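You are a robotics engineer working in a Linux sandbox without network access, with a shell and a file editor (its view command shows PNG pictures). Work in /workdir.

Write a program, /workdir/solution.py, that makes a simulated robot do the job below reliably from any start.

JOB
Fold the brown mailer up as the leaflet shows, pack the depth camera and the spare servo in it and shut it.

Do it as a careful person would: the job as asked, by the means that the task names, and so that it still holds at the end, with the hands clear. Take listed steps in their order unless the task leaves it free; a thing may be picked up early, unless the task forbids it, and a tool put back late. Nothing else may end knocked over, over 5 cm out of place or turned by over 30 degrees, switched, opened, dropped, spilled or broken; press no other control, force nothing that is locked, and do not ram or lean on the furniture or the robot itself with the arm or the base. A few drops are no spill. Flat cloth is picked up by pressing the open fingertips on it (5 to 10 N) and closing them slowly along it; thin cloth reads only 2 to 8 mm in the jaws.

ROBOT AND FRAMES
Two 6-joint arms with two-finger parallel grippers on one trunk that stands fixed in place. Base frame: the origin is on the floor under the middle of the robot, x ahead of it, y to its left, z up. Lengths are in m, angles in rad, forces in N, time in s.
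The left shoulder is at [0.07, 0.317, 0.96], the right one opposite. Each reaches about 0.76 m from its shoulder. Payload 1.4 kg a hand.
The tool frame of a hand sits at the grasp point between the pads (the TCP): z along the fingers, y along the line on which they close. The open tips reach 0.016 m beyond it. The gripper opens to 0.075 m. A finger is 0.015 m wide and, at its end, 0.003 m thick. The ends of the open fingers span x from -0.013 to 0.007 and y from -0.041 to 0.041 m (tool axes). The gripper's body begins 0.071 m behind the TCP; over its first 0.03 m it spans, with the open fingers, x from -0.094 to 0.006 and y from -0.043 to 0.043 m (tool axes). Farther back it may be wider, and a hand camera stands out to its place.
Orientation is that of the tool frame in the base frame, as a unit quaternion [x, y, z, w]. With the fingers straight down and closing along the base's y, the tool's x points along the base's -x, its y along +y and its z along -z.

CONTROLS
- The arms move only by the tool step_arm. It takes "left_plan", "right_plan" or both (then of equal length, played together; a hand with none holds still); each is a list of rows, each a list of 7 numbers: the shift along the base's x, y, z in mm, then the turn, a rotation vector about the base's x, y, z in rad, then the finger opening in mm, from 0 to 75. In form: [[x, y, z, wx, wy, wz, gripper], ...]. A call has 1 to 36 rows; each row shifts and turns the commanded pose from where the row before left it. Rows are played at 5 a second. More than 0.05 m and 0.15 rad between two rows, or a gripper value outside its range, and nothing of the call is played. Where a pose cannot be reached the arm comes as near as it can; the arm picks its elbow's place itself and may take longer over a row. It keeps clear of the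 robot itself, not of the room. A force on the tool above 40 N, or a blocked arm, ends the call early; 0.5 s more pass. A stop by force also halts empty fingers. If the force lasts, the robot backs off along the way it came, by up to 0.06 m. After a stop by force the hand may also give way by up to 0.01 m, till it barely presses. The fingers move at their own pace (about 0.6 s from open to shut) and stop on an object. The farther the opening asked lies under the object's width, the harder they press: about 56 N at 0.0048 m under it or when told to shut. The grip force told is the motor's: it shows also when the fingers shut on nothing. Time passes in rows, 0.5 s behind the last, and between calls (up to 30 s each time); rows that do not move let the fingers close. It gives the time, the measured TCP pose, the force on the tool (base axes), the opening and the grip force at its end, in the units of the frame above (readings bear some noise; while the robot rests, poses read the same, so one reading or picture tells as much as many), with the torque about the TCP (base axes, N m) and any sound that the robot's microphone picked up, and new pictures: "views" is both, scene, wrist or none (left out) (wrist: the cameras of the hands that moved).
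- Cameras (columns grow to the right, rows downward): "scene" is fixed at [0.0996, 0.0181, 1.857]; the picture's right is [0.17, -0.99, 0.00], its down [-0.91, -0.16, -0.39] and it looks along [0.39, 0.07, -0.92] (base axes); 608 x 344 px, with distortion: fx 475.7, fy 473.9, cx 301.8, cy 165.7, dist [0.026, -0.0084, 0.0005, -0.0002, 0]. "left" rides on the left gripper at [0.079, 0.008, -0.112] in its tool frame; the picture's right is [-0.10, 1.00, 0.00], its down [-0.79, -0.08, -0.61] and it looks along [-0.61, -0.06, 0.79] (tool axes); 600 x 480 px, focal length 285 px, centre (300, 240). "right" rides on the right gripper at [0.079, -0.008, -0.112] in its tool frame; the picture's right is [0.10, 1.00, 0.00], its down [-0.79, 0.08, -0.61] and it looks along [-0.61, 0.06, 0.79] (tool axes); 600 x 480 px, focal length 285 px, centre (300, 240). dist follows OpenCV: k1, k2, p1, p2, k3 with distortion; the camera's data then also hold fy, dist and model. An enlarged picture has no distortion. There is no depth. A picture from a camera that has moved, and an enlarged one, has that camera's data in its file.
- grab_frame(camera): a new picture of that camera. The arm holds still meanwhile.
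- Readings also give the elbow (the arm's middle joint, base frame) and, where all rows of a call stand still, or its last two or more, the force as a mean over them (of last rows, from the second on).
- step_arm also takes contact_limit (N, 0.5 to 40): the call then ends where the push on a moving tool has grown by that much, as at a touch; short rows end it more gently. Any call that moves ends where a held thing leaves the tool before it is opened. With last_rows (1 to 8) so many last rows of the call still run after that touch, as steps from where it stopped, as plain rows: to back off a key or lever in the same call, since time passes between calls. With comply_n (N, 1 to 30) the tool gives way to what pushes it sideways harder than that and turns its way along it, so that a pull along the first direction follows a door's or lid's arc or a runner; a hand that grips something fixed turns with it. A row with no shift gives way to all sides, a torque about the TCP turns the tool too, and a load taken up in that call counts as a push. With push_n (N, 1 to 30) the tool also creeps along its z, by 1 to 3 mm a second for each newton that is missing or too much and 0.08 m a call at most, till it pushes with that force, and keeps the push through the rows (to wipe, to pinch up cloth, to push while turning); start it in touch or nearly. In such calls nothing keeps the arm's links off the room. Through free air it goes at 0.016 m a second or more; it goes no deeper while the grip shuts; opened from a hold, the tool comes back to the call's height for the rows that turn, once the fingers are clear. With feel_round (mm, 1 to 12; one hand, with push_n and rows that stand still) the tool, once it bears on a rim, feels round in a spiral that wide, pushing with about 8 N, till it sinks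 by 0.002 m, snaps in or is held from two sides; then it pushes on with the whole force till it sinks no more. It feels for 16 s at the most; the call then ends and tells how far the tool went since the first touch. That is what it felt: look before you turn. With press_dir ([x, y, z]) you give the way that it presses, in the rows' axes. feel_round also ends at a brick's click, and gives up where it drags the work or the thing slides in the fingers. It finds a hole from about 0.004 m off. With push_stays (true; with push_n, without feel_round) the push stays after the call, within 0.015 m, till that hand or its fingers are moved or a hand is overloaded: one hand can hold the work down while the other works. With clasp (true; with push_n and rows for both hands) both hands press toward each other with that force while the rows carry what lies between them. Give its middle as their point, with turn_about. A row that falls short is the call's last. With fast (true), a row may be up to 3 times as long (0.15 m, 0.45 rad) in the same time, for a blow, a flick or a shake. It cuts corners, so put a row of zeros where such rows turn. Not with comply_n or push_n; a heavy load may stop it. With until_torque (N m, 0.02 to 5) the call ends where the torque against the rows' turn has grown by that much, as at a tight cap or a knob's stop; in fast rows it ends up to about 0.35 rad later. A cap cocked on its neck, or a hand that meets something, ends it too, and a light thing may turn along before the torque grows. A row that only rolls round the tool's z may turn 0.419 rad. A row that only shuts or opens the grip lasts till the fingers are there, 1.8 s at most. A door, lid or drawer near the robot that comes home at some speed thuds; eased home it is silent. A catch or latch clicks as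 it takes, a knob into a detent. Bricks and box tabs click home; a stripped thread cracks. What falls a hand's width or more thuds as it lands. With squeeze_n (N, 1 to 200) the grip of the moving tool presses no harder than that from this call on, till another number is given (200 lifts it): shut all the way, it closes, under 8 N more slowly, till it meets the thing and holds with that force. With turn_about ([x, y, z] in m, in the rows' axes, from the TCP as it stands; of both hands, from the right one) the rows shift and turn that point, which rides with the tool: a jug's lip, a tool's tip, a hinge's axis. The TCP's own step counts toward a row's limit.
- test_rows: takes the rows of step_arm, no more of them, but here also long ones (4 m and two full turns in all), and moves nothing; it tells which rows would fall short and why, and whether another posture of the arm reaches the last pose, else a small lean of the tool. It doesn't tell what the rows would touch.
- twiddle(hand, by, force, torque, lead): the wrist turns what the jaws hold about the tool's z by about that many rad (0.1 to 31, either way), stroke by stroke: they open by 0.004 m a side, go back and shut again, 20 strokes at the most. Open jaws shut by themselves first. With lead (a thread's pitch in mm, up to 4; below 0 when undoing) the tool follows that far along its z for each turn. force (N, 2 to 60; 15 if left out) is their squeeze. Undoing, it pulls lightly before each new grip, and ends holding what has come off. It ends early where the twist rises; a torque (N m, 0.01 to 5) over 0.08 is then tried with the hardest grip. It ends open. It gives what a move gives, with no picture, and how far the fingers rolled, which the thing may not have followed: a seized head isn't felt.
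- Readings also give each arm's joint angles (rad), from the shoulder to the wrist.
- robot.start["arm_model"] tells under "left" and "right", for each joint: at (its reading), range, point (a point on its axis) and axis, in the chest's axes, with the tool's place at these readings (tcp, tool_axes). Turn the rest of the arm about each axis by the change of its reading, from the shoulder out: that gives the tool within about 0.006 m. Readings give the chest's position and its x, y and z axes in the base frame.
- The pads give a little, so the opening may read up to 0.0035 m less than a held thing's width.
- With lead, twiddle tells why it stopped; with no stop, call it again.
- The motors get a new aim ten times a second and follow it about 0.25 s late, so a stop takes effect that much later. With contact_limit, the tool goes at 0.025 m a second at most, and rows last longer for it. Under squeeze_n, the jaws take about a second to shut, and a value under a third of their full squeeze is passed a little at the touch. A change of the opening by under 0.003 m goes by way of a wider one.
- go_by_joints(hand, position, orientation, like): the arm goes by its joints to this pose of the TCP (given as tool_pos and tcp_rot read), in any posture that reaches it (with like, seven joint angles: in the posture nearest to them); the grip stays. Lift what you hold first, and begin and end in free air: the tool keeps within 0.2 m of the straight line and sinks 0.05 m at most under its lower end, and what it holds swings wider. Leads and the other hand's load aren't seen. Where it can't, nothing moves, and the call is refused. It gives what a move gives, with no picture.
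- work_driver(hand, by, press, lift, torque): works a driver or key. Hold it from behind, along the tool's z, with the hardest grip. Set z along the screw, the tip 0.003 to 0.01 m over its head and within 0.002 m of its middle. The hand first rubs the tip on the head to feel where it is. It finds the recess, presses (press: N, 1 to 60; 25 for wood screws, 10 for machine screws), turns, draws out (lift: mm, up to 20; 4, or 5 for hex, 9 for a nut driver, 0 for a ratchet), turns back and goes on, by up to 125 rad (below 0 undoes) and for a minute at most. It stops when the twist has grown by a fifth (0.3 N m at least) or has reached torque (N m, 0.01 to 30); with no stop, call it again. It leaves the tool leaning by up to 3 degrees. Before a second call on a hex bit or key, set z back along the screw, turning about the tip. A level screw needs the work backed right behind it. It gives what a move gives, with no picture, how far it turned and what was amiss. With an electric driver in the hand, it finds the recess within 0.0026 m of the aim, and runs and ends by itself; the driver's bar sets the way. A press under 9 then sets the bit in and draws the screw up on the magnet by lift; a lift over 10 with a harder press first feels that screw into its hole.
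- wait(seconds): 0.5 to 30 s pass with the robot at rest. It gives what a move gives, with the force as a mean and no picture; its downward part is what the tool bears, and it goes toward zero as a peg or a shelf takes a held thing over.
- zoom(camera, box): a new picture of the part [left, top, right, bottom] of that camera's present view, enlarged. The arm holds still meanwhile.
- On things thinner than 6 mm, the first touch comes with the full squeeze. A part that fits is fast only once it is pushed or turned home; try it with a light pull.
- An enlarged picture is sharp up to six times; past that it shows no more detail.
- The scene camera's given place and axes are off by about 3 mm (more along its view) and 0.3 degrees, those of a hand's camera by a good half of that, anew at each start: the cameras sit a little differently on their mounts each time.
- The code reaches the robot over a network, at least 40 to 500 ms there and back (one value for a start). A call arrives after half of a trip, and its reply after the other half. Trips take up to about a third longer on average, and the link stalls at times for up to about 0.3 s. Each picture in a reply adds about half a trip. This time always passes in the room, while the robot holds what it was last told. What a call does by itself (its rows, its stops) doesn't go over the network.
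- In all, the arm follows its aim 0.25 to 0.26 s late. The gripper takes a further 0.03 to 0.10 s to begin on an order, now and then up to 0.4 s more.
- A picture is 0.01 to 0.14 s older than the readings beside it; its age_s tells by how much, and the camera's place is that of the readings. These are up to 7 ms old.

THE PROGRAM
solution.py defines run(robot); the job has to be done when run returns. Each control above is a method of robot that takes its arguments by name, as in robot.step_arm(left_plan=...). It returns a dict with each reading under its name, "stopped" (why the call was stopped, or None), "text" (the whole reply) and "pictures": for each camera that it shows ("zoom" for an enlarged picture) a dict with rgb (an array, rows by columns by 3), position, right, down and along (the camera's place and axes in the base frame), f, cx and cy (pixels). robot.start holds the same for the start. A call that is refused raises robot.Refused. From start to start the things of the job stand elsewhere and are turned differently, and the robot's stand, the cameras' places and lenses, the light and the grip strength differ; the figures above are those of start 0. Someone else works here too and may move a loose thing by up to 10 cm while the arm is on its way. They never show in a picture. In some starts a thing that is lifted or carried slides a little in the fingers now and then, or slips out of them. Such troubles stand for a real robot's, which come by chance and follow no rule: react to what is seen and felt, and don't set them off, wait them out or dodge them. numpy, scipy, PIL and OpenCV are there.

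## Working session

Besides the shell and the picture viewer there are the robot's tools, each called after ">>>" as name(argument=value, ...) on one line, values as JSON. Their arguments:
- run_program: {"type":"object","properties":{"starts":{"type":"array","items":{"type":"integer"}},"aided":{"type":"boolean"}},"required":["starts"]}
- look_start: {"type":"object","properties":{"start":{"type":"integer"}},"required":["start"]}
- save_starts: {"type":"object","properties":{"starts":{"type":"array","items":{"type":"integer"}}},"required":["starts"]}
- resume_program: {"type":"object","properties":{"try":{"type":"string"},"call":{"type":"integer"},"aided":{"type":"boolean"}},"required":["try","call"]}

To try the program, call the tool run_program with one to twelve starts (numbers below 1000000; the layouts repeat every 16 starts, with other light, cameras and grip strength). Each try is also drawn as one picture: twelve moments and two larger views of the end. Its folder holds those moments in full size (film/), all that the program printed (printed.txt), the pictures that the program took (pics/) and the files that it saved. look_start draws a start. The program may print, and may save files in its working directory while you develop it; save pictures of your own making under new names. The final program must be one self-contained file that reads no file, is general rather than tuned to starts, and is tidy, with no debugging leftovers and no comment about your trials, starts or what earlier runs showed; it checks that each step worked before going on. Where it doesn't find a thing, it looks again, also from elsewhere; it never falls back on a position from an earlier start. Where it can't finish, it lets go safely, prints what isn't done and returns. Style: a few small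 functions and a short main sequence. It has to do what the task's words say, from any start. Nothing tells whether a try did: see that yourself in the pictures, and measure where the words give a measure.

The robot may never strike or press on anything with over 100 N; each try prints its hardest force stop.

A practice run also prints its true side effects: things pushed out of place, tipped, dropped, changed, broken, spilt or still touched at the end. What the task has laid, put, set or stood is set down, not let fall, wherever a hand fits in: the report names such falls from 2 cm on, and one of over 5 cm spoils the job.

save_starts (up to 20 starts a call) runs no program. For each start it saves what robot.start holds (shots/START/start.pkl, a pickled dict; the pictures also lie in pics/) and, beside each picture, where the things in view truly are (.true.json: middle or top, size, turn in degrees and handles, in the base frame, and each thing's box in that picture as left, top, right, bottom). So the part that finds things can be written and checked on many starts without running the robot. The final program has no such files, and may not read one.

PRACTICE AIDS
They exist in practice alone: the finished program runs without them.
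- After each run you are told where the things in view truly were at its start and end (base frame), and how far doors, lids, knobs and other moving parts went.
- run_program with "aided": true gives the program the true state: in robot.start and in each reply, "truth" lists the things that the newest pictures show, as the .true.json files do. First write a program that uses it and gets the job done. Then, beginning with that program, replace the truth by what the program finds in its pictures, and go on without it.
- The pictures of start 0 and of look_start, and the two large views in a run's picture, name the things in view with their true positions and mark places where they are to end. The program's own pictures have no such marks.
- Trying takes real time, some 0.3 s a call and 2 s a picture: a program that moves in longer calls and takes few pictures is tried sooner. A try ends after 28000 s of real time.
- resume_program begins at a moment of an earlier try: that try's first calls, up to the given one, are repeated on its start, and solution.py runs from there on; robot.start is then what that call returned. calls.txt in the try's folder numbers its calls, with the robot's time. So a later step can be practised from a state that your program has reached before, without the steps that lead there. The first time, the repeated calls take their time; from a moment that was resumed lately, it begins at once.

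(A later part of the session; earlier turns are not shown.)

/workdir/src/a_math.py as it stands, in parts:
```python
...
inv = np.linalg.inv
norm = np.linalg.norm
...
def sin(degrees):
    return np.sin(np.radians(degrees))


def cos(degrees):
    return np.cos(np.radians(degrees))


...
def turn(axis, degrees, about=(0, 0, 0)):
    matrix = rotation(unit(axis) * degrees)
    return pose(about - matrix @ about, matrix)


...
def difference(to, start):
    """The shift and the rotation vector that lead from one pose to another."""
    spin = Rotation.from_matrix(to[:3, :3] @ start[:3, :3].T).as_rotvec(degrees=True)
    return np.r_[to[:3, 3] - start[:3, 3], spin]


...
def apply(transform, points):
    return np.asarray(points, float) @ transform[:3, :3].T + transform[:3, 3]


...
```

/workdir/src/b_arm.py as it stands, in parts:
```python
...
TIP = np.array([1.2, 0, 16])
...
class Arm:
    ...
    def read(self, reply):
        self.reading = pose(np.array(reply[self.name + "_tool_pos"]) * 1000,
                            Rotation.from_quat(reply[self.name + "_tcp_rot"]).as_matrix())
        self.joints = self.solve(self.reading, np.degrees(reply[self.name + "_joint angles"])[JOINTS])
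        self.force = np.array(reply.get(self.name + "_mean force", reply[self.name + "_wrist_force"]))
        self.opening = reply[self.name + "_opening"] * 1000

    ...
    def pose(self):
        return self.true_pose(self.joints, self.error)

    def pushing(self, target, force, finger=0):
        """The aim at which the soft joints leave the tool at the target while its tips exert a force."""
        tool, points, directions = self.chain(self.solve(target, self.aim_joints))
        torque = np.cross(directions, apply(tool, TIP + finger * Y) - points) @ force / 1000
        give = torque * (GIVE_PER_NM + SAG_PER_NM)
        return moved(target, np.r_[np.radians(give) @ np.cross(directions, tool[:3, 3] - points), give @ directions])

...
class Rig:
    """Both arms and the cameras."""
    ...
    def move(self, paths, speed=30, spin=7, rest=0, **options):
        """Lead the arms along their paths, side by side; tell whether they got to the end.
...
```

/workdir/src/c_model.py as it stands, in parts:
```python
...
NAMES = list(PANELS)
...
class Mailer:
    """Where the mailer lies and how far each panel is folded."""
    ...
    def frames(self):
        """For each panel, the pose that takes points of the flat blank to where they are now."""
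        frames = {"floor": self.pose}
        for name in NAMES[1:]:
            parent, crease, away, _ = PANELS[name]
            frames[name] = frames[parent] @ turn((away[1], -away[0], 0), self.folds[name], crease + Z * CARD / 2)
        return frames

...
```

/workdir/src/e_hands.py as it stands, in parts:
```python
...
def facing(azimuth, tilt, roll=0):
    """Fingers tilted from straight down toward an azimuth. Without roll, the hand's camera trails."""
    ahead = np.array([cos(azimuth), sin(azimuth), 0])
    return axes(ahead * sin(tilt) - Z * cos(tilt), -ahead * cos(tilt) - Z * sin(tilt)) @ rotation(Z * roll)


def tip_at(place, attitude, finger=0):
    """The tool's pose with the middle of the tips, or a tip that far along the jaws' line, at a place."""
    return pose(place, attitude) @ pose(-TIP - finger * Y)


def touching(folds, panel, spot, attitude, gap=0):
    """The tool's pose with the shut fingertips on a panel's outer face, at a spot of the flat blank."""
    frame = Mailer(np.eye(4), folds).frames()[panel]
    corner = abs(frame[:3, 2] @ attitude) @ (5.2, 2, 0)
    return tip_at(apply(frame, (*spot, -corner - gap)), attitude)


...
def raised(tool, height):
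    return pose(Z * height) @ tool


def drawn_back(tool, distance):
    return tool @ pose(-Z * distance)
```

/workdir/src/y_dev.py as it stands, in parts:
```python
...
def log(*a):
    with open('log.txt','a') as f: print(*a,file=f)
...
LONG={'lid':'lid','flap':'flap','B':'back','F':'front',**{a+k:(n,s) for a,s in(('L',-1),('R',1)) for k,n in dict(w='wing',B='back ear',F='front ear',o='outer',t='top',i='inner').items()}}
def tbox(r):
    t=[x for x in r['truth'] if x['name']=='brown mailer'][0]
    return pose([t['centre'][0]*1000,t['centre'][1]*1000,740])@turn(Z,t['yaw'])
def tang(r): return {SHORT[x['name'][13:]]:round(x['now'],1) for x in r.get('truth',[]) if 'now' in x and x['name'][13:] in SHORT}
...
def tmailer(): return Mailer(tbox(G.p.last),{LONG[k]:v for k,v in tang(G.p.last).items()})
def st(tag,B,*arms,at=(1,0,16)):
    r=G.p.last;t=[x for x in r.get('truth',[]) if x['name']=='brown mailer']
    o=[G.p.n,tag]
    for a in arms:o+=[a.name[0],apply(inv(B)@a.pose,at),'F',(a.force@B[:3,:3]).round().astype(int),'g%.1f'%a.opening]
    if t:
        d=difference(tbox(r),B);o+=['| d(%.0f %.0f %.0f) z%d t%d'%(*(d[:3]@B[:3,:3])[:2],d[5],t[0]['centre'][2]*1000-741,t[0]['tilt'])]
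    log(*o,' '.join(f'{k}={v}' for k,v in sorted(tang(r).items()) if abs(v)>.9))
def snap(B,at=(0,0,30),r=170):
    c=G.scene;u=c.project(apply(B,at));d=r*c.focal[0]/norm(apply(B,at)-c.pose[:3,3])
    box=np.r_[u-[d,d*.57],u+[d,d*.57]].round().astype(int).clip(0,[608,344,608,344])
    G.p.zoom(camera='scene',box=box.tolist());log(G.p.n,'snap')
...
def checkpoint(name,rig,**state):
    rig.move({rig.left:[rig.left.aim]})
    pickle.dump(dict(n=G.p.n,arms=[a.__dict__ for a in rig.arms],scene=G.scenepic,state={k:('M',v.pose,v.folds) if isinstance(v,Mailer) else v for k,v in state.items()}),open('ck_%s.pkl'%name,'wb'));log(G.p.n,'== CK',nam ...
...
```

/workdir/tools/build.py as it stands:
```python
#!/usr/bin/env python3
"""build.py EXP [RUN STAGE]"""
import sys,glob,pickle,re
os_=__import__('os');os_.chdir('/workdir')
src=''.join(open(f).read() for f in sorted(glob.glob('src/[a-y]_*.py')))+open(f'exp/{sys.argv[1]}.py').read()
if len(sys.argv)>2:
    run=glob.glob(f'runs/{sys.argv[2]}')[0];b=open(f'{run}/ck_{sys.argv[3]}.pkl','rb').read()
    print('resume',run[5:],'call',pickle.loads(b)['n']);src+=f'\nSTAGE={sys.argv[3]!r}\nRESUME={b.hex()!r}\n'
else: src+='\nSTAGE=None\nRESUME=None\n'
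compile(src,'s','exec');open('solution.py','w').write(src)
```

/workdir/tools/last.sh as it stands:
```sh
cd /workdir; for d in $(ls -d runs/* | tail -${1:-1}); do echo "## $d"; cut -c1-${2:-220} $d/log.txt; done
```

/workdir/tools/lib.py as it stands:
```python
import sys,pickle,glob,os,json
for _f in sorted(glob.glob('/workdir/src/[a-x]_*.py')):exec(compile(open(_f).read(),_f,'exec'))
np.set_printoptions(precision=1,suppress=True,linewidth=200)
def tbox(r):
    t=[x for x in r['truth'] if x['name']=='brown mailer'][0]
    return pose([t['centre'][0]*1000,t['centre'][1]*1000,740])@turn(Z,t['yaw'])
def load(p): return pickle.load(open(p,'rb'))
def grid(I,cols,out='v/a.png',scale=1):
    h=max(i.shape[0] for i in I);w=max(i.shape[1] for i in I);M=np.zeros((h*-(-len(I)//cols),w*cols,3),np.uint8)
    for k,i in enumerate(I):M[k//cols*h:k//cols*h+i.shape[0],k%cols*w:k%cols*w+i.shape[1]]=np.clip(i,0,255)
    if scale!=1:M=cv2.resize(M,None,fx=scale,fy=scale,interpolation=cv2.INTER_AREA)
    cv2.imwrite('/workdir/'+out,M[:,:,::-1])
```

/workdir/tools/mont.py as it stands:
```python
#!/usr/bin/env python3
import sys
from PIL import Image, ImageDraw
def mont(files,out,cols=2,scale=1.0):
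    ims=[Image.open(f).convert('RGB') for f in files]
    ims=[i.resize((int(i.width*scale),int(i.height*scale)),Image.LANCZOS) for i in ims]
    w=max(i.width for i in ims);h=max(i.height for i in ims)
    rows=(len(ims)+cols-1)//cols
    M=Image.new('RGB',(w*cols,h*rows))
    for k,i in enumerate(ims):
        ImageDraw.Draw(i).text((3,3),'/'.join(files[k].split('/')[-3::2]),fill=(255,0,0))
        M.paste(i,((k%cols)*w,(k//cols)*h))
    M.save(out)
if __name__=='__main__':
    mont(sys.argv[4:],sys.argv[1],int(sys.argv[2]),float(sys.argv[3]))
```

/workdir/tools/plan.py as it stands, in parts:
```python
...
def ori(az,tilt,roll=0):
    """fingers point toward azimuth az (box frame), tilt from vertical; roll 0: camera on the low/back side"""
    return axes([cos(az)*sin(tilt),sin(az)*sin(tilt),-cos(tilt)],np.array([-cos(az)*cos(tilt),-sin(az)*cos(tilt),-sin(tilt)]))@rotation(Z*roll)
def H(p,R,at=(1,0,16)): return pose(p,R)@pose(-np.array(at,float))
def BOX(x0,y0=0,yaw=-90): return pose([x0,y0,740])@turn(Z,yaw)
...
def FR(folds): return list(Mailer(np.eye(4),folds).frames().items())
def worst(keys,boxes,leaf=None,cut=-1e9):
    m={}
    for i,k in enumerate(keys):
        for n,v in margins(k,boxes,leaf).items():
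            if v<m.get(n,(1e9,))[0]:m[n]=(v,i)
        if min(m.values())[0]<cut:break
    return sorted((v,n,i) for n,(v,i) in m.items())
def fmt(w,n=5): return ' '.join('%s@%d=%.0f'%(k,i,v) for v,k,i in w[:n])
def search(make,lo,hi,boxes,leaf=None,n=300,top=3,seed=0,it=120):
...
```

View /workdir/runs/021_start11/film.png

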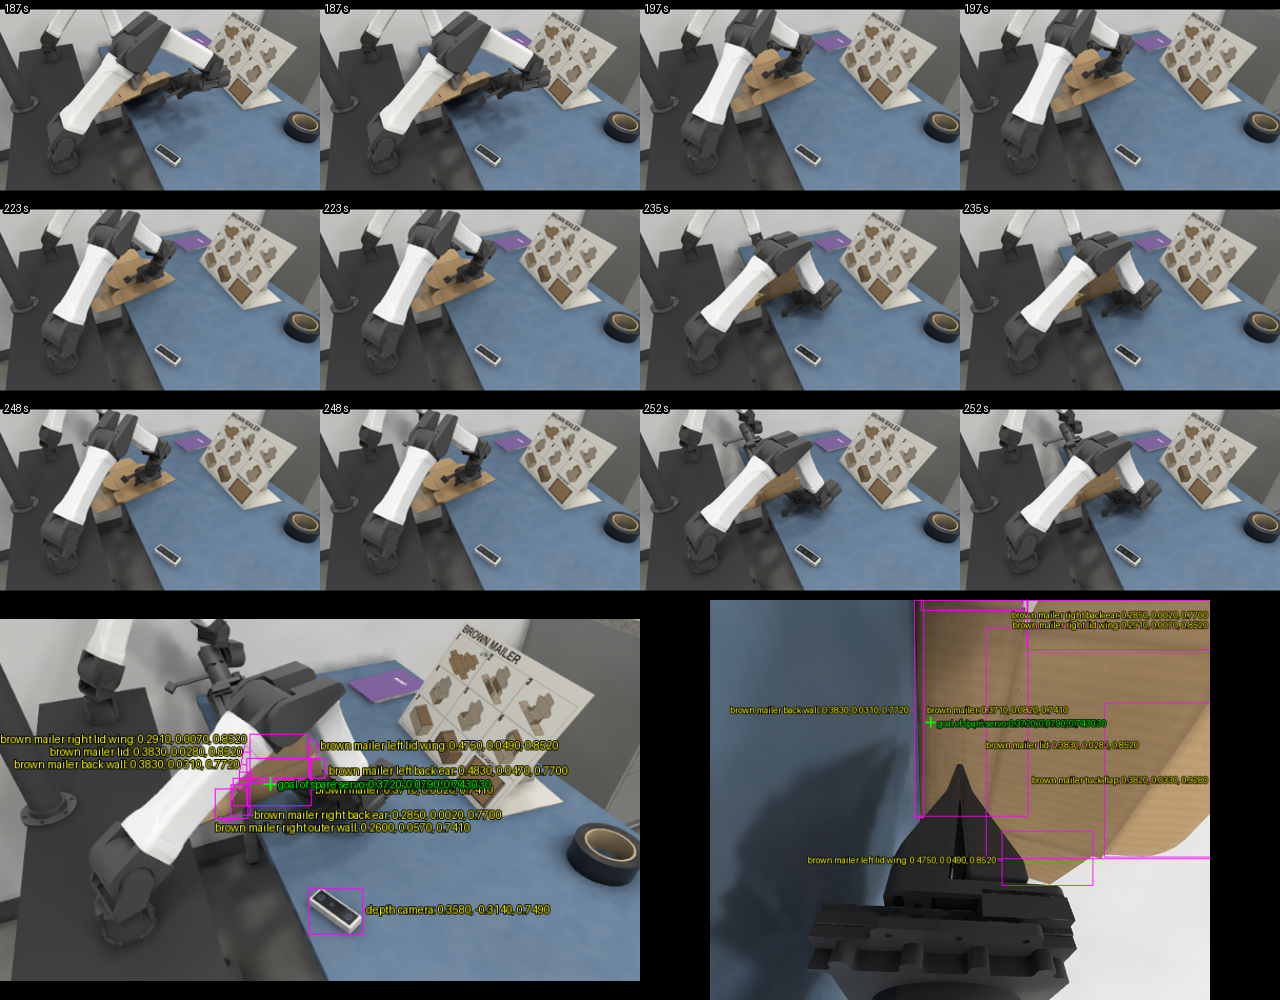

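```bash
cd /workdir && cat tools/p1.py tools/p2.py; cat runs/021_start11/calls.txt | tail -5; ls runs/002_start0/pics; cat start0/pics/000_scene.true.json 2>/dev/null | head -c 3000; ls start0 start0/pics
```

```text
exec(open('/workdir/tools/plan.py').read())
def pinch(c,d,tw,g,roll,lean=0):
    c=np.array(c,float);R=axes(-Z*cos(lean)-tw*sin(lean),tw);s=-np.sign(R[:,1]@d)
    return turn(np.cross(d,Z),roll,c)@pose(c,R)@pose(-np.array([1,s*g/2,16]))
ALL={n:30 for n in NAMES}
for phi,y0 in((75,50),(90,40),(90,75),(100,60)):
    Bs=[BOX(x,y0,-90-phi) for x in(335,395)];print('==',phi,y0)
    print('front',fmt(worst([(FR({}),{-1:(pinch((-22,-45,3),-Y,X,67,r,8),67,ALL)}) for r in(0,20,42)],Bs),4))
    print('flap',fmt(worst([(FR({}),{1:(pinch((0,205,3),Y,X,61,r,8),61,ALL)}) for r in(0,20,42)],Bs),4))
    f=lambda th:{'back':th,'front':16,'flap':20,'lid':min(th,10)}
    print('b1',fmt(worst([(FR(f(th)),{-1:(H((0,15,3),ori(90,45,-90)),0,{'floor':30}),1:(H(on(f(th),'flap',(0,248,-3)),ori(270,57,90)),6,{'flap':-45})}) for th in(0,30,60,80,100)],Bs)))
    f=lambda th:{'back':th,'front':16,'flap':16}
    print('b2',fmt(worst([(FR(f(th)),{**({-1:(H((0,-15,3),ori(90,47,-90)),0,{'floor':30})} if th<135 else {}),1:(H(on(f(th),'back',(0,103,-2)),ori(270,t,90)),0,{'back':-25,'lid':25})}) for th,t in((55,72),(90,55),(125,40),(168,30))],Bs)))
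    f=lambda th:{'back':90,'front':th,'flap':16}
    for nm,y,ths in(('f1',-25,(16,50,90)),('f2',5,(50,90,128))):
        K=[(FR(f(th)),on(f(th),'front',(-25,-100,-3))) for th in ths];print(nm,end=' ')
        search(lambda az,t,r:[(F,{1:(H((10,y,3),ori(az,t,r)),0,{'floor':30}),-1:(H(p,ori(90,57,-90)),6,{'front':-45})}) for F,p in K],(140,20,-40),(220,55,40),Bs,n=30,it=50,top=1)
exec(open('/workdir/tools/plan.py').read())
Bs=[BOX(x) for x in(370,415)]
f=lambda th:{'back':90,'front':th,'flap':16}
K=[(FR(f(th)),on(f(th),'front',(40,-100,-3))) for th in(16,50,90)];print('f1')
search(lambda a,b,c,az,t,r:[(F,{-1:(H((-30,-25,3),ori(a,b,c)),0,{'floor':30}),1:(H(p,ori(az,t,r)),6,{'front':-45})}) for F,p in K],(-20,20,-40,90,45,-100),(50,55,40,170,60,100),Bs,n=100,it=80,top=2)
K=[(FR(f(th)),on(f(th),'front',(-22,-102,-2))) for th in(50,90,130,168)];print('f2')
search(lambda a,az,t,r,t2:[(F,{-1:(H((-160,0,3),ori(0,a,0)),70,{('inner',-1):30,('outer',-1):30,('top',-1):30}),1:(H(p,ori(az,t+(t2-t)*i/3,r)),0,{'front':-25})}) for i,(F,p) in enumerate(K)],(10,90,35,-100,10),(45,170,60,100,50),Bs,n=100,it=80,top=2)
G=lambda a,x:(H((x,-51.5,40),ori(0,a,0)),6,{'front':70,('front ear',-1):70})
for ear,y in(('front ear',-85),('back ear',85)):
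    f=lambda th:{'back':90,'front':90,'flap':16,(ear,1):th}
    K=[(FR(f(th)),on(f(th),(ear,1),(115,y,-3))) for th in(0,45,90,125,160)];print(ear)
    def mk(a,u,v,r,u2,v2,r2):
        def R(i):
            w=np.array([u,v,r])+(np.array([u2,v2,r2])-[u,v,r])*i/4
            return rotation([-w[1],w[0],0])@rotation(Z*w[2])@axes(-Z,X)
        return [(F,{-1:G(a,-40),1:(H(p,R(i)),0,{(ear,1):-35})}) for i,(F,p) in enumerate(K)]
    search(mk,(15,-10,-45,-100,-10,-45,-100),(35,50,30,30,50,30,30),Bs,200,n=300,it=150,top=2)
f=lambda th:{'back':90,'front':90,'flap':16,('wing',1):th,**{(n,s):90 for s in(1,-1) for n in('outer','top','inner','front ear','back ear')}}
for ths in((0,50,100),(55,90,125,160)):
    K=[(FR(f(th)),on(f(th),('wing',1),(113,170,-3))) for th in ths];print('wing',ths)
    search(lambda az,t,r,az2:[(F,{-1:G(25,-40),1:(H(p,ori(az+(az2-az)*i/(len(K)-1),t,r)),0,{('wing',1):-25})}) for i,(F,p) in enumerate(K)],(100,20,-120,100),(230,100,120,200),Bs,200,n=200,it=100,top=2)
129 245.9 s step_arm
130 247.5 s step_arm
131 247.7 s zoom
132 251.2 s step_arm
133 252.0 s step_arm
000_left.json
000_left.png
000_right.json
000_right.png
000_scene.json
000_scene.png
001_zoom.json
001_zoom.png
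002_zoom.json
002_zoom.png
003_zoom.json
003_zoom.png
004_zoom.json
004_zoom.png
005_zoom.json
005_zoom.png
006_zoom.json
006_zoom.png
007_zoom.json
007_zoom.png
008_zoom.json
008_zoom.png
009_zoom.json
009_zoom.png
011_zoom.json
011_zoom.png
012_zoom.json
012_zoom.png
013_zoom.json
013_zoom.png
014_zoom.json
014_zoom.png
015_zoom.json
015_zoom.png
016_zoom.json
016_zoom.png
017_zoom.json
017_zoom.png
start0:
pics

start0/pics:
000_left.json
000_left.png
000_right.json
000_right.png
000_scene.json
000_scene.png
```

```bash
cd /workdir && python3 tools/mont.py v/a.png 4 0.5 runs/002_start0/pics/00[1-8]_zoom.png && python3 -c "
import cv2;print(cv2.imread('v/a.png').shape)"
```

```text
(346, 1216, 3)
```

View /workdir/runs/002_start0/pics/001_zoom.png

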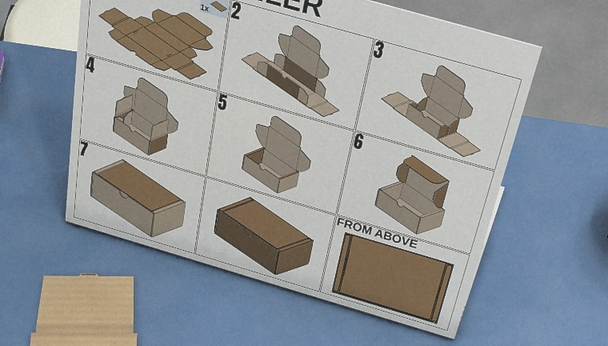

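```bash
cd /workdir && cat > exp/e6.py <<'E'
def experiment(rig,stage,B=None,M=None):
    L,R=rig.arms;B=M.pose@pose([0,2,0])
    Hd=B@tip_at((0,-15,4),facing(90,47,-90));H0=B@tip_at((0,13,4),facing(90,45,-90))
    P=lambda t,g=0,y=125:B@touching({'back':t},'lid',(0,y),facing(270,np.interp(t,[45,90,130,170],[82,55,35,25]),90),g)
    rig.move({L:[H0,raised(H0,10)]},speed=8)
    rig.move({L:[raised(Hd,10),raised(Hd,4)],R:[P(45,8)@pose(-Z*70),P(45,8)]},rest=1)
    rig.move({L:[Hd,L.pushing(Hd,-14*Z)]},speed=5,rest=1);st('in',B,L,R)
    for top,t0,w,y in((90,45,30,125),(90,45,30,125),(110,50,30,125),(134,60,4,106),(134,60,8,106),(134,60,16,106),(134,60,30,106),(134,60,60,106),(134,60,120,106)):
        rig.move({R:[P(t,-3 if t>t0 else 6,y) for t in [*range(t0,top,10),top]]},speed=15)
        while w>0:rig.robot.wait(seconds=min(w,30));w-=30
        st('wait',B,R)
        rig.move({R:[P(t,0,y) for t in range(top-10,70,-10)]+[P(t0-3,5,y)]},speed=20,rest=2);st('rel',B,R)
    for k in range(3):rig.robot.wait(seconds=30);st('free',B,R)
    checkpoint('b2',rig,M=M)
E
python3 tools/build.py e6 019_start11 b1
```

```text
resume 019_start11 call 112
```

>>> resume_program(try="019_start11", call=112, aided=true)

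```text
start 11: the program ran to its end; ended at 667 s after 38 calls; force stops 0; side effects: mailer is still touched; picture: runs/022_start11/film.png
truly, at the start (base frame, m): brown mailer middle [0.416, -0.017, 0.741], turned -96.0 degrees; depth camera middle [0.358, -0.314, 0.749], turned -64.0 degrees; brown mailer inside top [0.42, -0.017, 0.743], turned -96.0 degrees; spare servo middle [0.383, 0.296, 0.75], turned 124.0 degrees; brown mailer left front ear middle [0.347, 0.094, 0.741], turned to -0.0 degrees (shut 90.0, open 0.0); brown mailer left outer wall middle [0.429, 0.097, 0.741], turned to -0.0 degrees (shut 90.0, open 0.0); brown mailer front wall middle [0.335, -0.008, 0.741], turned to 0.0 degrees (shut 90.0, open 0.0); brown mailer left wall top middle [0.432, 0.13, 0.741], turned to -0.0 degrees (shut 90.0, open 0.0); brown mailer left inner wall middle [0.436, 0.163, 0.741], turned to -0.0 degrees (shut 90.0, open 0.0); brown mailer right front ear middle [0.325, -0.11, 0.741], turned to -0.0 degrees (shut 90.0, open 0.0); brown mailer left back ear middle [0.508, 0.076, 0.741], turned to 0.0 degrees (shut 90.0, open 0.0); brown mailer right outer wall middle [0.404, -0.13, 0.741], turned to -0.0 degrees (shut 90.0, open 0.0); brown mailer right wall top middle [0.4, -0.164, 0.741], turned to -0.0 degrees (shut 90.0, open 0.0); brown mailer back wall middle [0.498, -0.026, 0.741], turned to -0.0 degrees (shut 90.0, open 0.0); brown mailer right inner wall middle [0.397, -0.196, 0.741], turned to -0.0 degrees (shut 90.0, open 0.0); brown mailer right back ear middle [0.485, -0.127, 0.741], turned to 0.0 degrees (shut 90.0, open 0.0)
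truly, at the end (base frame, m): brown mailer middle [0.372, 0.081, 0.741], turned -167.0 degrees; depth camera middle [0.358, -0.314, 0.749], turned -64.0 degrees; brown mailer inside top [0.373, 0.077, 0.743], turned -167.0 degrees; brown mailer back wall middle [0.385, 0.024, 0.771], turned to 77.6 degrees (shut 90.0, open 0.0); brown mailer front wall middle [0.354, 0.159, 0.749], turned to 14.8 degrees (shut 90.0, open 0.0); brown mailer lid middle [0.389, 0.008, 0.85], turned to 0.1 degrees (shut 90.0, open 0.0); brown mailer right back ear middle [0.285, 0.002, 0.77], turned to -0.4 degrees (shut 90.0, open 0.0); brown mailer left back ear middle [0.485, 0.047, 0.77], turned to -0.4 degrees (shut 90.0, open 0.0); brown mailer left front ear middle [0.455, 0.181, 0.749], turned to 0.0 degrees (shut 90.0, open 0.0); brown mailer right lid wing middle [0.297, -0.013, 0.85], turned to 0.3 degrees (shut 90.0, open 0.0); brown mailer left lid wing middle [0.481, 0.029, 0.85], turned to 0.2 degrees (shut 90.0, open 0.0); brown mailer right outer wall middle [0.261, 0.055, 0.741], turned to -0.2 degrees (shut 90.0, open 0.0); brown mailer tuck flap middle [0.391, 0.0, 0.925], turned to 18.0 degrees (shut 90.0, open 0.0); brown mailer right wall top middle [0.228, 0.048, 0.741], turned to -0.1 degrees (shut 90.0, open 0.0); brown mailer right inner wall middle [0.196, 0.041, 0.741], turned to -0.1 degrees (shut 90.0, open 0.0)
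truly, parts that move: brown mailer left front ear turns from 90 (shut) to 0 (open) degrees: -0 at the start, -0 to 0.1 on the way, 0 at the end; brown mailer left outer wall turns from 90 (shut) to 0 (open) degrees: -0 at the start, -0 to -0 on the way, 0 at the end; brown mailer front wall turns from 90 (shut) to 0 (open) degrees: 0 at the start, 0 to 14.9 on the way, 14.8 at the end; brown mailer left wall top turns from 90 (shut) to 0 (open) degrees: -0 at the start, -0 to 0.1 on the way, -0 at the end; brown mailer left inner wall turns from 90 (shut) to 0 (open) degrees: -0 at the start, -0 to -0 on the way, -0 at the end; brown mailer right front ear turns from 90 (shut) to 0 (open) degrees: -0 at the start, -0 to -0 on the way, 0 at the end; brown mailer left back ear turns from 90 (shut) to 0 (open) degrees: 0 at the start, -0.5 to 0.3 on the way, -0.4 at the end; brown mailer right outer wall turns from 90 (shut) to 0 (open) degrees: -0 at the start, -0.2 to -0 on the way, -0.2 at the end
```

```bash
cd /workdir && tools/last.sh
```

```text
## runs/022_start11
115 in l [  2.2 -15.9   0.7] F [ 0 -3 17] g0.0 r [  0.8 110.2  42. ] F [-4  1 -4] g0.0 | d(0 1 0) z0 t0 B=43.5 F=14.9 flap=18.9
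117 wait r [ 1.  49.8 76.6] F [ 0  1 -1] g0.0 | d(0 1 0) z0 t0 B=90.0 F=14.9 flap=18.7 lid=1.0
118 rel r [ -0.4 110.9  45.2] F [ 4 -1  3] g0.0 | d(0 1 0) z0 t0 B=43.5 F=14.9 flap=18.6
120 wait r [ 0.4 50.5 75.8] F [ 0  1 -2] g0.0 | d(0 1 0) z0 t0 B=90.3 F=14.9 flap=18.5
121 rel r [ -0.5 111.3  45. ] F [ 4 -1  3] g0.0 | d(0 1 0) z0 t0 B=43.6 F=14.9 flap=18.5
123 wait r [ 1.6 23.5 73.5] F [3 3 0] g0.0 | d(0 1 0) z0 t0 B=110.5 F=14.9 flap=18.5 lid=1.6
124 rel r [  0.3 107.4  50.3] F [ 4 -1  3] g0.0 | d(0 1 0) z0 t0 B=60.5 F=14.9 flap=18.4 lid=1.0
126 wait r [ 0.8 10.3 45.8] F [6 4 3] g0.0 | d(0 1 0) z0 t0 B=133.2 F=14.9 flap=18.4
127 rel r [ 0.6 87.8 43.2] F [4 0 3] g0.0 | d(0 1 0) z0 t0 B=74.6 F=14.9 flap=18.4
129 wait r [ 0.1 10.  46.3] F [7 3 4] g0.0 | d(0 1 0) z0 t0 B=132.8 F=14.9 flap=18.4
130 rel r [ 0.2 87.6 43.2] F [3 0 3] g0.0 | d(0 2 0) z0 t0 B=75.9 F=14.9 flap=18.4
132 wait r [ 0.6 10.3 46. ] F [7 3 3] g0.0 | d(0 2 0) z0 t0 B=133.3 F=14.9 flap=18.3
133 rel r [ 0.3 87.5 42.9] F [3 0 3] g0.0 | d(0 2 0) z0 t0 B=76.6 F=14.9 flap=18.3
135 wait r [ 0.5  9.4 45.5] F [7 2 3] g0.0 | d(0 2 0) z0 t0 B=134.2 F=14.8 flap=18.3
136 rel r [ 0.9 87.6 44.4] F [2 0 3] g0.0 | d(0 2 0) z0 t0 B=77.7 F=14.8 flap=18.3
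139 wait r [ 0.4  9.3 46.4] F [-2  1  2] g0.0 | d(0 2 0) z0 t0 B=134.0 F=14.8 flap=18.2
140 rel r [ 1.3 87.3 43.2] F [3 0 2] g0.0 | d(0 2 0) z0 t0 B=77.6 F=14.8 flap=18.2
145 wait r [ 0.8  9.8 45.8] F [6 3 3] g0.0 | d(1 1 0) z0 t0 B=134.3 F=14.8 flap=18.1
146 rel r [ 0.7 87.2 44.6] F [0 0 2] g0.0 | d(1 1 0) z0 t0 B=77.7 F=14.8 flap=18.1
147 free r [ 0.7 87.2 44.6] F [0 0 2] g0.0 | d(1 1 0) z0 t0 B=77.7 F=14.8 flap=18.1
148 free r [ 0.7 87.2 44.6] F [0 0 2] g0.0 | d(1 1 0) z0 t0 B=77.6 F=14.8 flap=18.0
149 free r [ 0.7 87.2 44.6] F [0 0 2] g0.0 | d(1 1 0) z0 t0 B=77.6 F=14.8 flap=18.0
150 == CK b2 t=667
end t=667
```

```bash
cd /workdir
cat > tools/p3.py <<'E'
exec(open('/workdir/tools/plan.py').read())
f=lambda th:{'back':85,'front':th,'flap':17}
ths=(12,50,90,120,146);FF=[FR(f(th)) for th in ths]
for yaw,y0 in eval(sys.argv[1]):
    Bs=[BOX(x,y0,yaw) for x in(380,410)];print(yaw,y0)
    search(lambda hx,hy,a,b,c,px,az,r,t2,az2:[(F,{1:(H((hx,hy,3),ori(a,b,c)),0,{'floor':30,('outer',1):30}),-1:(touching(f(th),'front',(px,-102),ori(az+(az2-az)*i/4,57+(t2-57)*i/4,r)),0,{'front':-45 if i==0 else -25})}) for i,(F,th) in enumerate(zip(FF,ths))],(40,0,150,20,-40,-60,45,-100,20,30),(110,25,200,50,40,70,100,100,57,110),Bs,n=150,it=200,top=2)
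E
time (python3 tools/p3.py "[(-90,0),(-110,0)]" & python3 tools/p3.py "[(-130,0),(-150,30)]" > /tmp/o2; wait; cat /tmp/o2)
```

```text
-90 0
[ 60.  20. 174.  33.  13. -28.  58. -50.  46. 105.] Lface@0=-20 Lbody@0=-11 R(wing,1)@0=-1 Rlid@0=-1 Rfront@4=7 Lj6@4=7
[109.  16. 157.  50.  35.   4.  58. -49.  36.  99.] Lface@0=-20 Lbody@0=-11 Ltable@0=6 R(wing,1)@0=8 Rtable@0=12 Lj6@4=13
-110 0
[ 85.  14. 177.  31. -13. -54.  90. -43.  29. 110.] Lface@0=-18 Lbody@0=-5 Ltable@0=1 R(wing,1)@0=5 Lj4@0=6 Rfront@4=6
[110.   5. 161.  31.  10. -54.  90. -43.  30.  83.] Lface@0=-18 Lbody@0=-5 R(wing,1)@0=-1 Ltable@0=1 Lj4@0=6 R(frontear,1)@4=7
-130 0
[110.  21. 173.  45.  16. -58.  90. -54.  31.  87.] Lface@0=-18 R(wing,1)@0=1 Lj4@0=8 Ltable@0=10 R(backear,1)@0=14 L(frontear,-1)@0=17
[ 79.  17. 177.  46. -16. -58.  90. -54.  36.  63.] Lface@0=-18 R(wing,1)@0=7 R(frontear,1)@4=7 Lj4@0=8 Rfront@4=10 Ltable@0=11
-150 30
[ 94.   8. 190.  47.  -7.  -2.  90. -64.  49.  96.] Lface@0=-18 R(frontear,1)@4=6 R(wing,1)@0=7 Rbody@0=12 Rtable@0=15 Ltable@0=15
[ 41.  19. 160.  42.  21.  14.  90. -73.  41.  63.] Lface@0=-18 R(wing,1)@0=-1 Rlid@0=-1 Rfront@4=-1 Rback@0=7 R(frontear,1)@3=8
real	1m22.218s
user	2m38.184s
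sys	0m0.567s
```

```bash
cd /workdir && sed -i "s/{'front':-45 if i==0 else -25}/{'x':0,'front':45} if i==0 else {'front':-25}/" tools/p3.py && (python3 tools/p3.py "[(-90,0),(-110,0),(-170,85)]" & python3 tools/p3.py "[(-130,0),(-150,30),(-160,50)]" > /tmp/o2; wait; cat /tmp/o2)
```

```text
-90 0
[ 67.  15. 180.  38. -13. -25.  54. -39.  48. 110.] Lbody@0=-5 Ltable@0=-2 R(wing,1)@0=3 R(frontear,1)@4=4 Rfront@4=5 arms@4=7
[110.  19. 150.  49.  33.  65.  45. -55.  43.  67.] Lbody@0=-5 Lface@1=8 R(wing,1)@0=8 R(frontear,1)@4=12 Ltable@0=12 Rtable@0=13
-110 0
[ 92.  19. 172.  38. -24. -50.  45. -60.  38.  93.] Lbody@0=7 Lface@1=10 R(frontear,1)@4=10 L(frontear,-1)@0=11 R(wing,1)@0=12 Rfront@4=13
[106.  18. 161.  44. -19. -58.  45. -56.  44.  86.] L(frontear,-1)@0=9 Lface@1=10 Lbody@1=11 Ltable@0=13 R(frontear,1)@4=14 Lfront@1=16
-170 85
[109.  12. 195.  24. -40. -30.  76. -64.  38. 101.] R(frontear,1)@4=-0 R(wing,1)@0=6 Ltable@0=15 Lface@1=15 Rbody@0=16 Rfront@3=17
[ 66.  13. 194.  46. -12.  19.  91. -72.  47. 104.] R(wing,1)@0=-1 R(backear,1)@0=4 Rfront@4=6 Rbody@0=7 Rlid@0=9 R(frontear,1)@4=10
-130 0
[110.  21. 159.  35. -25. -46.  74. -59.  47.  69.] R(frontear,1)@3=14 Ltable@0=16 Lface@1=16 R(wing,1)@0=16 Rfront@3=21 Lfront@1=22
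[110.  19. 166.  44. -18. -43.  72. -59.  46. 103.] Ltable@0=16 Lface@1=17 R(wing,1)@0=17 R(frontear,1)@3=19 Rtable@0=22 Lj4@0=25
-150 30
[ 92.  25. 155.  29. -34. -39.  89. -62.  49.  77.] R(wing,1)@0=10 Rfront@3=11 R(frontear,1)@4=11 Rbody@0=13 Ltable@0=15 Rlid@0=18
[110.  20. 185.  43. -27. -14.  63. -59.  47.  91.] R(wing,1)@0=15 Lface@1=15 Ltable@0=16 R(backear,1)@0=18 Rbody@0=18 R(frontear,1)@4=19
-160 50
[110.  21. 188.  36. -39. -43.  86. -68.  29. 106.] R(frontear,1)@4=12 Lface@1=13 R(wing,1)@0=13 R(backear,1)@0=14 Rbody@0=14 Ltable@0=14
[110.  20. 190.  37. -37.   9.  59. -61.  42.  93.] R(wing,1)@0=12 Rbody@0=13 R(backear,1)@0=13 Lface@1=13 R(frontear,1)@4=14 Ltable@0=15
```

```bash
cd /workdir && cat > tools/p4.py <<'E'
exec(open('/workdir/tools/plan.py').read())
Bs=[BOX(x) for x in(385,415)]
ear,y=(('front ear',-1),('back ear',1))[int(sys.argv[1])]
f=lambda th:{'back':85,'front':85,'flap':17,(ear,1):th,('inner',1):16,('inner',-1):16}
ths=(0,45,90,125,160);FF=[FR(f(th)) for th in ths];print(ear)
G=(H((-25,-8,3),ori(10,28,20)),0,{'floor':30})
print(fmt(worst([(FF[0],{-1:G})],Bs)))
def mk(yy,a,t,r,a2,t2,r2):
    return [(F,{1:(touching(f(th),(ear,1),(118,y*yy),ori(*(np.array([a,t,r])+np.array([a2-a,t2-t,r2-r])*th/160))),0,{(ear,1):-35})}) for F,th in zip(FF,ths)]
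lo,hi=((72,100,10,-100,150,10,-100),(92,200,60,100,280,60,100)) if y<0 else ((70,170,20,-100,100,20,-100),(92,240,65,100,190,65,100))
for seed in 0,1:search(mk,lo,hi,Bs,180,n=300,it=200,top=2,seed=seed)
E
(python3 tools/p4.py 0 & python3 tools/p4.py 1 > /tmp/o2; wait; cat /tmp/o2)
```

```text
front ear
Lfront@0=0 L(frontear,-1)@0=9 Llid@0=27 Lback@0=29 L(wing,-1)@0=30
[ 92. 103.  31. -61. 208.  29.   2.] R(frontear,1)@4=27 Rfront@4=28 Rface@0=29 R(wing,1)@4=31 Rlid@4=32 Rflap@4=34
[ 92. 124.  41. -69. 208.  29.   2.] R(frontear,1)@4=27 Rfront@4=28 Rface@4=29 R(wing,1)@3=30 Rlid@4=32 Rflap@4=33
[ 92. 122.  38. -71. 209.  28.   4.] R(frontear,1)@4=27 Rface@4=28 Rfront@4=28 R(wing,1)@4=30 Rflap@4=31 Rlid@4=32
[ 92. 131.  43.  -9. 207.  30.  -1.] R(frontear,1)@4=26 Rfront@4=27 R(wing,1)@3=28 Rface@4=29 Rj6@4=32 Rlid@4=33
back ear
Lfront@0=0 L(frontear,-1)@0=9 Llid@0=27 Lback@0=29 L(wing,-1)@0=30
[ 87. 189.  60.  -6. 145.  34. -80.] Rface@0=8 R(wing,1)@0=10 Rtable@0=12 Rleaf@0=13 Rj6@0=16 Rj5@0=18
[ 75. 190.  55.  -6. 127.  22. -93.] R(wing,1)@0=7 Rface@0=8 Rlid@4=12 Rtable@0=13 Rfront@4=13 Rleaf@0=14
[ 92. 189.  60.  -6. 155.  51. -52.] Rface@0=9 R(wing,1)@0=10 Rleaf@0=12 Rj6@0=16 Rtable@0=16 Rj5@0=18
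[ 91. 188.  62.  -3. 100.  45.  79.] Rface@0=8 R(wing,1)@1=9 Rfront@4=11 Rtable@0=12 Rleaf@0=12 R(frontear,1)@4=16
```

```bash
cd /workdir && cat > tools/p3.py <<'E'
exec(open('/workdir/tools/plan.py').read())
f=lambda th:{'back':85,'front':th,'flap':17}
ths=(25,50,90,120,146);FF=[FR(f(th)) for th in ths]
for yaw,y0 in eval(sys.argv[1]):
    Bs=[BOX(x,y0,yaw) for x in(350,460)];print(yaw,y0)
    search(lambda hx,hy,a,b,c,px,az,r,t1,t2,az2:[(F,{1:(H((hx,hy,3),ori(a,b,c)),0,{'floor':30,('outer',1):30}),-1:(touching(f(th),'front',(px,-102),ori(az+(az2-az)*i/4,t1+(t2-t1)*i/4,r)),0,{'x':0,'front':45} if i==0 else {'front':-25})}) for i,(F,th) in enumerate(zip(FF,ths))],(60,10,150,20,-60,15,70,-100,45,20,60),(105,25,200,50,20,60,100,-60,57,50,110),Bs,n=150,it=200,top=2)
E
cat > tools/p5.py <<'E'
exec(open('/workdir/tools/plan.py').read())
Bs=[BOX(x) for x in(385,415)]
f=lambda e:{'back':85,'front':85,'flap':17,**{(n,s):e for n in('front ear','back ear') for s in(1,-1)}}
FF=[FR(f(0)),FR(f(95))]
other=[(H((60,-5,40),ori(90,32,0)),60,{n:90 for n in NAMES}),(touching({**f(0),('front ear',1):160},('front ear',1),(118,-90),ori(208,30,0)),0,{n:90 for n in NAMES})]
search(lambda x,y,a,b,c:[(F,{-1:(H((x,y,3),ori(a,b,c)),0,{'floor':30}),1:o}) for F,o in zip(FF,other)],(-45,-15,-10,15,-40),(-20,15,80,45,90),Bs,n=200,it=200,top=3)
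E
(python3 tools/p3.py "[(-160,50),(-165,30)]" & python3 tools/p5.py > /tmp/o2; wait; cat /tmp/o2)
```

```text
-160 50
[ 61.  23. 187.  42. -28.  32.  71. -99.  53.  37.  88.] R(wing,1)@0=1 R(backear,1)@0=3 Rfront@4=8 Rlid@0=9 Rbody@0=10 arms@4=11
[ 75.  23. 184.  29. -34.  17.  82. -81.  47.  44.  69.] R(wing,1)@0=0 Rfront@4=3 R(backear,1)@0=8 Lface@1=9 Rlid@0=9 R(frontear,1)@3=10
-165 30
[104.  12. 194.  25. -49.  16.  97. -74.  47.  49.  91.] R(frontear,1)@4=0 Lface@1=10 Rbody@0=10 R(wing,1)@0=10 Rfront@3=15 arms@4=20
[ 103.   25.  200.   29.  -44.   19.   77. -100.   54.   33.   83.] R(wing,1)@0=1 R(backear,1)@0=7 Rbody@0=9 Lface@1=12 R(frontear,1)@4=12 arms@4=16
[-38.   6.  63.  40. -23.] L(frontear,-1)@1=-1 Lfront@0=8 L(backear,-1)@1=10 L(wing,-1)@0=12 arms@0=12 Llid@0=15
[-33.  -8. -10.  44.  30.] L(frontear,-1)@1=-1 L(backear,-1)@1=5 arms@0=7 Lfront@0=8 L(wing,-1)@0=15 Llid@0=16
[-44. -15.   6.  43.   1.] L(frontear,-1)@1=-1 L(backear,-1)@1=8 Lfront@0=9 arms@0=16 L(inner,-1)@0=20 Ltable@0=24
```

```bash
cd /workdir && cat > tools/p3.py <<'E'
exec(open('/workdir/tools/plan.py').read())
f=lambda th:{'back':85,'front':th,'flap':17}
ths=(25,50,90,120,146);FF=[FR(f(th)) for th in ths]
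for yaw,y0,xs in eval(sys.argv[1]):
    Bs=[BOX(x,y0,yaw) for x in xs];print(yaw,y0)
    search(lambda hx,hy,a,b,c,px:[(F,{**({1:(H((hx,hy,3),ori(a,b,c)),0,{'floor':30,('outer',1):30})} if i<4 else {}),-1:(touching(f(th),'front',(px,-102),ori(90,55+(35-55)*i/4,-90)),0,{'x':0,'front':45} if i==0 else {'front':-25})}) for i,(F,th) in enumerate(zip(FF,ths))],(50,-15,150,20,-60,18),(105,25,200,50,20,50),Bs,n=150,it=150,top=2)
E
(python3 tools/p3.py "[(-160,50,(350,460)),(-170,50,(350,460))]" & python3 tools/p3.py "[(-165,30,(350,460)),(-135,0,(380,450))]" > /tmp/o2; wait; cat /tmp/o2)
```

```text
-160 50
[ 67.  17. 191.  36. -20.  22.] R(wing,1)@0=-0 R(backear,1)@0=6 Lbody@0=7 Rbody@0=7 Rlid@0=7 Rfront@3=12
[ 64.  -6. 200.  36. -26.  19.] Rfront@3=-1 R(frontear,1)@3=0 R(wing,1)@0=6 Lbody@0=9 arms@3=9 Lface@1=13
-170 50
[ 86.  18. 194.  25. -55.  29.] R(frontear,1)@3=1 Rfront@3=6 R(wing,1)@0=9 arms@3=11 Lface@1=13 Rlid@0=14
[ 75.  16. 198.  32. -55.  21.] R(frontear,1)@3=-1 R(wing,1)@0=6 Rfront@3=6 Rbody@0=9 Rlid@0=11 Lface@1=13
-165 30
[103.  21. 200.  23. -60.  25.] R(frontear,1)@3=8 R(wing,1)@0=10 Rbody@0=12 Lface@1=13 R(backear,1)@0=16 Lbody@0=19
[ 98.  20. 200.  29. -37.  28.] R(wing,1)@0=0 R(frontear,1)@3=8 Rbody@0=8 R(backear,1)@0=9 Lface@1=13 Lbody@0=16
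-135 0
[105.   6. 181.  44.  -9.  18.] Lbody@0=-5 Lj4@0=4 Lface@1=13 R(frontear,1)@3=16 R(wing,1)@0=16 Rtable@0=21
[104.   0. 184.  37.  -0.  18.] Lbody@0=-5 Lj4@0=4 R(frontear,1)@3=13 Lface@1=13 R(wing,1)@0=13 Rlid@0=19
```

```bash
cd /workdir && cat >> src/y_dev.py <<'E'
G.seen={};G.B=None;G.auto=True
_move=Rig.move
def move(self,paths,*a,**k):
    import sys
    ok=_move(self,paths,*a,**k);r=G.p.last;f=sys._getframe(1)
    if G.auto and f.f_code.co_name!='checkpoint':
        t=[x for x in r.get('truth',[]) if x['name']=='brown mailer'];o=[G.p.n,f.f_code.co_name[:8]+('' if ok else ' STOP')]
        if t:
            B=tbox(r);d=difference(B,G.B) if G.B is not None else np.zeros(6);G.B=B
        if G.B is not None:
            for a in paths:
                F=a.force@G.B[:3,:3];o+=[a.name[0]+'(%.0f %.0f %.0f)'%tuple(apply(inv(G.B)@a.pose,TIP))+('F(%.0f %.0f %.0f)'%tuple(F) if norm(F)>7 else '')+('g%.1f'%a.opening if .3<a.opening<74 else '')]
        if t:
            if abs(d).max()>1.5:o+=['d(%.0f %.0f %.0f)'%(*(d[:3]@B[:3,:3])[:2],d[5])]
            if t[0]['tilt']:o+=['tilt%d'%t[0]['tilt']]
        for n,v in sorted(tang(r).items()):
            if abs(v-G.seen.get(n,0))>1.2:o+=['%s=%.0f'%(n,v)];G.seen[n]=v
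        log(*o)
    return ok
Rig.move=move
def truebox(M):
    t=tmailer();return Mailer(t.pose,{**M.folds,**{LONG[k]:v for k,v in tang(G.p.last).items()}})
E
cat > exp/e7.py <<'E'
def experiment(rig,stage,B=None,M=None):
    L,R=rig.arms;B=M.pose@pose([0,2,0])
    if stage=='b2':
        Hd=B@tip_at((0,-15,4),facing(90,47,-90))
        P=lambda t,g=0:B@touching({'back':t},'back',(0,106),facing(270,np.interp(t,[45,90,130,170],[82,55,35,25]),90),g)
        rig.move({R:[P(t,-3) for t in [*range(70,130,10),132]]},speed=15)
        rig.move({L:[Hd,pose(B[:3,:3]@(0,-10,5))@Hd,pose(B[:3,:3]@(0,-110,35))@Hd,pose(B[:3,:3]@(0,-170,40))@Hd]},speed=20)
        rig.move({R:[R.pushing(P(t),-F*Z) for t,F in((140,6),(148,16))]},speed=4,rest=25)
        rig.move({R:[P(t) for t in range(140,80,-10)]+[P(75,8)]},speed=20,rest=2)
        checkpoint('b3',rig,M=M)
    A=facing(180,5);A=turn(X,8)[:3,:3]@A
    S=B@tip_at((-22,56,4),facing(270,50,90))
    def E(t,F=0,gap=0):
        edge=apply(Mailer(np.eye(4),{'front':t}).frames()['front'],(-22,-111.8,0))
        return L.pushing(B@tip_at(edge+(0,-2-gap,-8),A),B[:3,:3]@(0,F*cos(t/2),-F*sin(t/2)))
    P=lambda t,F=0,g=0:L.pushing(B@touching({'front':t},'front',(-22,-104),A,g),B[:3,:3]@(0,F*sin(np.interp(t,[90,135],[45,5])),-F*cos(np.interp(t,[90,135],[45,5]))))
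    rig.move({R:[drawn_back(S,25),drawn_back(S,4)],L:[raised(E(15,0,15),40),E(15,0,8)]},rest=1)
    rig.move({R:[R.pushing(S,-5*Z)],L:[E(15,2)]},speed=5,rest=1)
    for ts in((18,22,28),(35,42,50),(60,70),(80,90)):rig.move({L:[E(t,5) for t in ts]},speed=10)
    for ts in(((100,5),(110,5)),((120,5),(132,5))):rig.move({L:[P(*t) for t in ts]},speed=10)
    rig.move({L:[P(140,6),P(148,16)]},speed=4,rest=25);snap(B,(0,0,60),220)
    rig.move({L:[P(t) for t in range(140,85,-10)]+[E(80,0,8),raised(E(80,0,30),40)],R:[S,drawn_back(S,30),drawn_back(S,80)]},speed=20,rest=2)
    checkpoint('f2',rig,M=truebox(M))
E
python3 tools/build.py e7 022_start11 b2
```

```text
resume 022_start11 call 150
```

>>> resume_program(try="022_start11", call=150, aided=true)

```text
start 11: the program ran to its end; ended at 706 s after 17 calls; force stops 0; side effects: none; picture: runs/023_start11/film.png
truly, at the start (base frame, m): brown mailer middle [0.416, -0.017, 0.741], turned -96.0 degrees; depth camera middle [0.358, -0.314, 0.749], turned -64.0 degrees; brown mailer inside top [0.42, -0.017, 0.743], turned -96.0 degrees; spare servo middle [0.383, 0.296, 0.75], turned 124.0 degrees; brown mailer left front ear middle [0.347, 0.094, 0.741], turned to -0.0 degrees (shut 90.0, open 0.0); brown mailer left outer wall middle [0.429, 0.097, 0.741], turned to -0.0 degrees (shut 90.0, open 0.0); brown mailer front wall middle [0.335, -0.008, 0.741], turned to 0.0 degrees (shut 90.0, open 0.0); brown mailer left wall top middle [0.432, 0.13, 0.741], turned to -0.0 degrees (shut 90.0, open 0.0); brown mailer left inner wall middle [0.436, 0.163, 0.741], turned to -0.0 degrees (shut 90.0, open 0.0); brown mailer right front ear middle [0.325, -0.11, 0.741], turned to -0.0 degrees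 (shut 90.0, open 0.0); brown mailer left back ear middle [0.508, 0.076, 0.741], turned to 0.0 degrees (shut 90.0, open 0.0); brown mailer right outer wall middle [0.404, -0.13, 0.741], turned to -0.0 degrees (shut 90.0, open 0.0); brown mailer right wall top middle [0.4, -0.164, 0.741], turned to -0.0 degrees (shut 90.0, open 0.0); brown mailer back wall middle [0.498, -0.026, 0.741], turned to -0.0 degrees (shut 90.0, open 0.0); brown mailer right inner wall middle [0.397, -0.196, 0.741], turned to -0.0 degrees (shut 90.0, open 0.0); brown mailer right back ear middle [0.485, -0.127, 0.741], turned to 0.0 degrees (shut 90.0, open 0.0)
truly, at the end (base frame, m): brown mailer middle [0.388, 0.029, 0.742], turned -170.0 degrees; depth camera middle [0.358, -0.314, 0.749], turned -64.0 degrees; brown mailer inside top [0.389, 0.025, 0.743], turned -170.0 degrees; brown mailer back wall middle [0.397, -0.025, 0.772], turned to 84.4 degrees (shut 90.0, open 0.0); brown mailer lid middle [0.399, -0.032, 0.852], turned to 0.5 degrees (shut 90.0, open 0.0); brown mailer left back ear middle [0.499, -0.013, 0.77], turned to -14.0 degrees (shut 90.0, open 0.0); brown mailer left lid wing middle [0.492, -0.016, 0.852], turned to 0.2 degrees (shut 90.0, open 0.0); brown mailer front wall middle [0.377, 0.094, 0.768], turned to 61.4 degrees (shut 90.0, open 0.0); brown mailer right lid wing middle [0.306, -0.048, 0.852], turned to 0.3 degrees (shut 90.0, open 0.0); brown mailer tuck flap middle [0.398, -0.031, 0.928], turned to 18.0 degrees (shut 90.0, open 0.0); brown mailer right back ear middle [0.298, -0.048, 0.77], turned to -14.0 degrees (shut 90.0, open 0.0); brown mailer left outer wall middle [0.5, 0.048, 0.742], turned to 0.3 degrees (shut 90.0, open 0.0); brown mailer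 left front ear middle [0.478, 0.111, 0.767], turned to 0.0 degrees (shut 90.0, open 0.0); brown mailer left wall top middle [0.534, 0.054, 0.742], turned to -0.2 degrees (shut 90.0, open 0.0); brown mailer right outer wall middle [0.276, 0.009, 0.741], turned to -0.7 degrees (shut 90.0, open 0.0); brown mailer right front ear middle [0.276, 0.076, 0.767], turned to -0.0 degrees (shut 90.0, open 0.0)
truly, parts that move: brown mailer left front ear turns from 90 (shut) to 0 (open) degrees: -0 at the start, -0 to 0.1 on the way, 0 at the end; brown mailer left outer wall turns from 90 (shut) to 0 (open) degrees: -0 at the start, -0 to 0.3 on the way, 0.3 at the end; brown mailer front wall turns from 90 (shut) to 0 (open) degrees: 0 at the start, 0 to 108.6 on the way, 61.4 at the end; brown mailer left wall top turns from 90 (shut) to 0 (open) degrees: -0 at the start, -0.2 to 0.1 on the way, -0.2 at the end; brown mailer left inner wall turns from 90 (shut) to 0 (open) degrees: -0 at the start, -0 to -0 on the way, -0 at the end; brown mailer right front ear turns from 90 (shut) to 0 (open) degrees: -0 at the start, -0 to -0 on the way, -0 at the end; brown mailer left back ear turns from 90 (shut) to 0 (open) degrees: 0 at the start, -33.8 to 0.3 on the way, -14 at the end; brown mailer right outer wall turns from 90 (shut) to 0 (open) degrees: -0 at the start, -0.7 to -0 on the way, -0.7 at the end
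```

```bash
cd /workdir && tools/last.sh
```

```text
## runs/023_start11
151 experime r(0 10 48) B=132 F=15 flap=18
152 experime l(-5 -186 44)
153 experime r(2 3 26)F(-1 3 17) B=150 LB=-34 RB=-34
154 experime r(-1 75 54) B=88 LB=-14 RB=-14
155 == CK b3 t=684
156 experime r(-20 56 11)F(6 1 3) l(-23 -122 10)
157 experime r(-20 58 0) l(-24 -111 10)
158 experime l(-24 -109 21) d(-1 7 -1) tilt2 B=87
159 experime l(-24 -104 36) tilt5 F=22
160 experime l(-22 -96 45)F(-0 -7 -1) tilt4 F=37
161 experime l(-23 -76 53)F(3 -9 5) tilt1 F=66
162 experime l(-21 -55 50)F(3 -6 4) tilt1 F=88
163 experime l(-19 -43 39)F(3 -6 3) tilt1 F=102
164 experime l(-15 -44 20)F(2 -7 5) tilt1 F=109
165 snap
166 experime l(-12 -153 91) r(-20 61 53) d(-8 46 -3) B=84 F=61
167 == CK f2 t=706
end t=706
```

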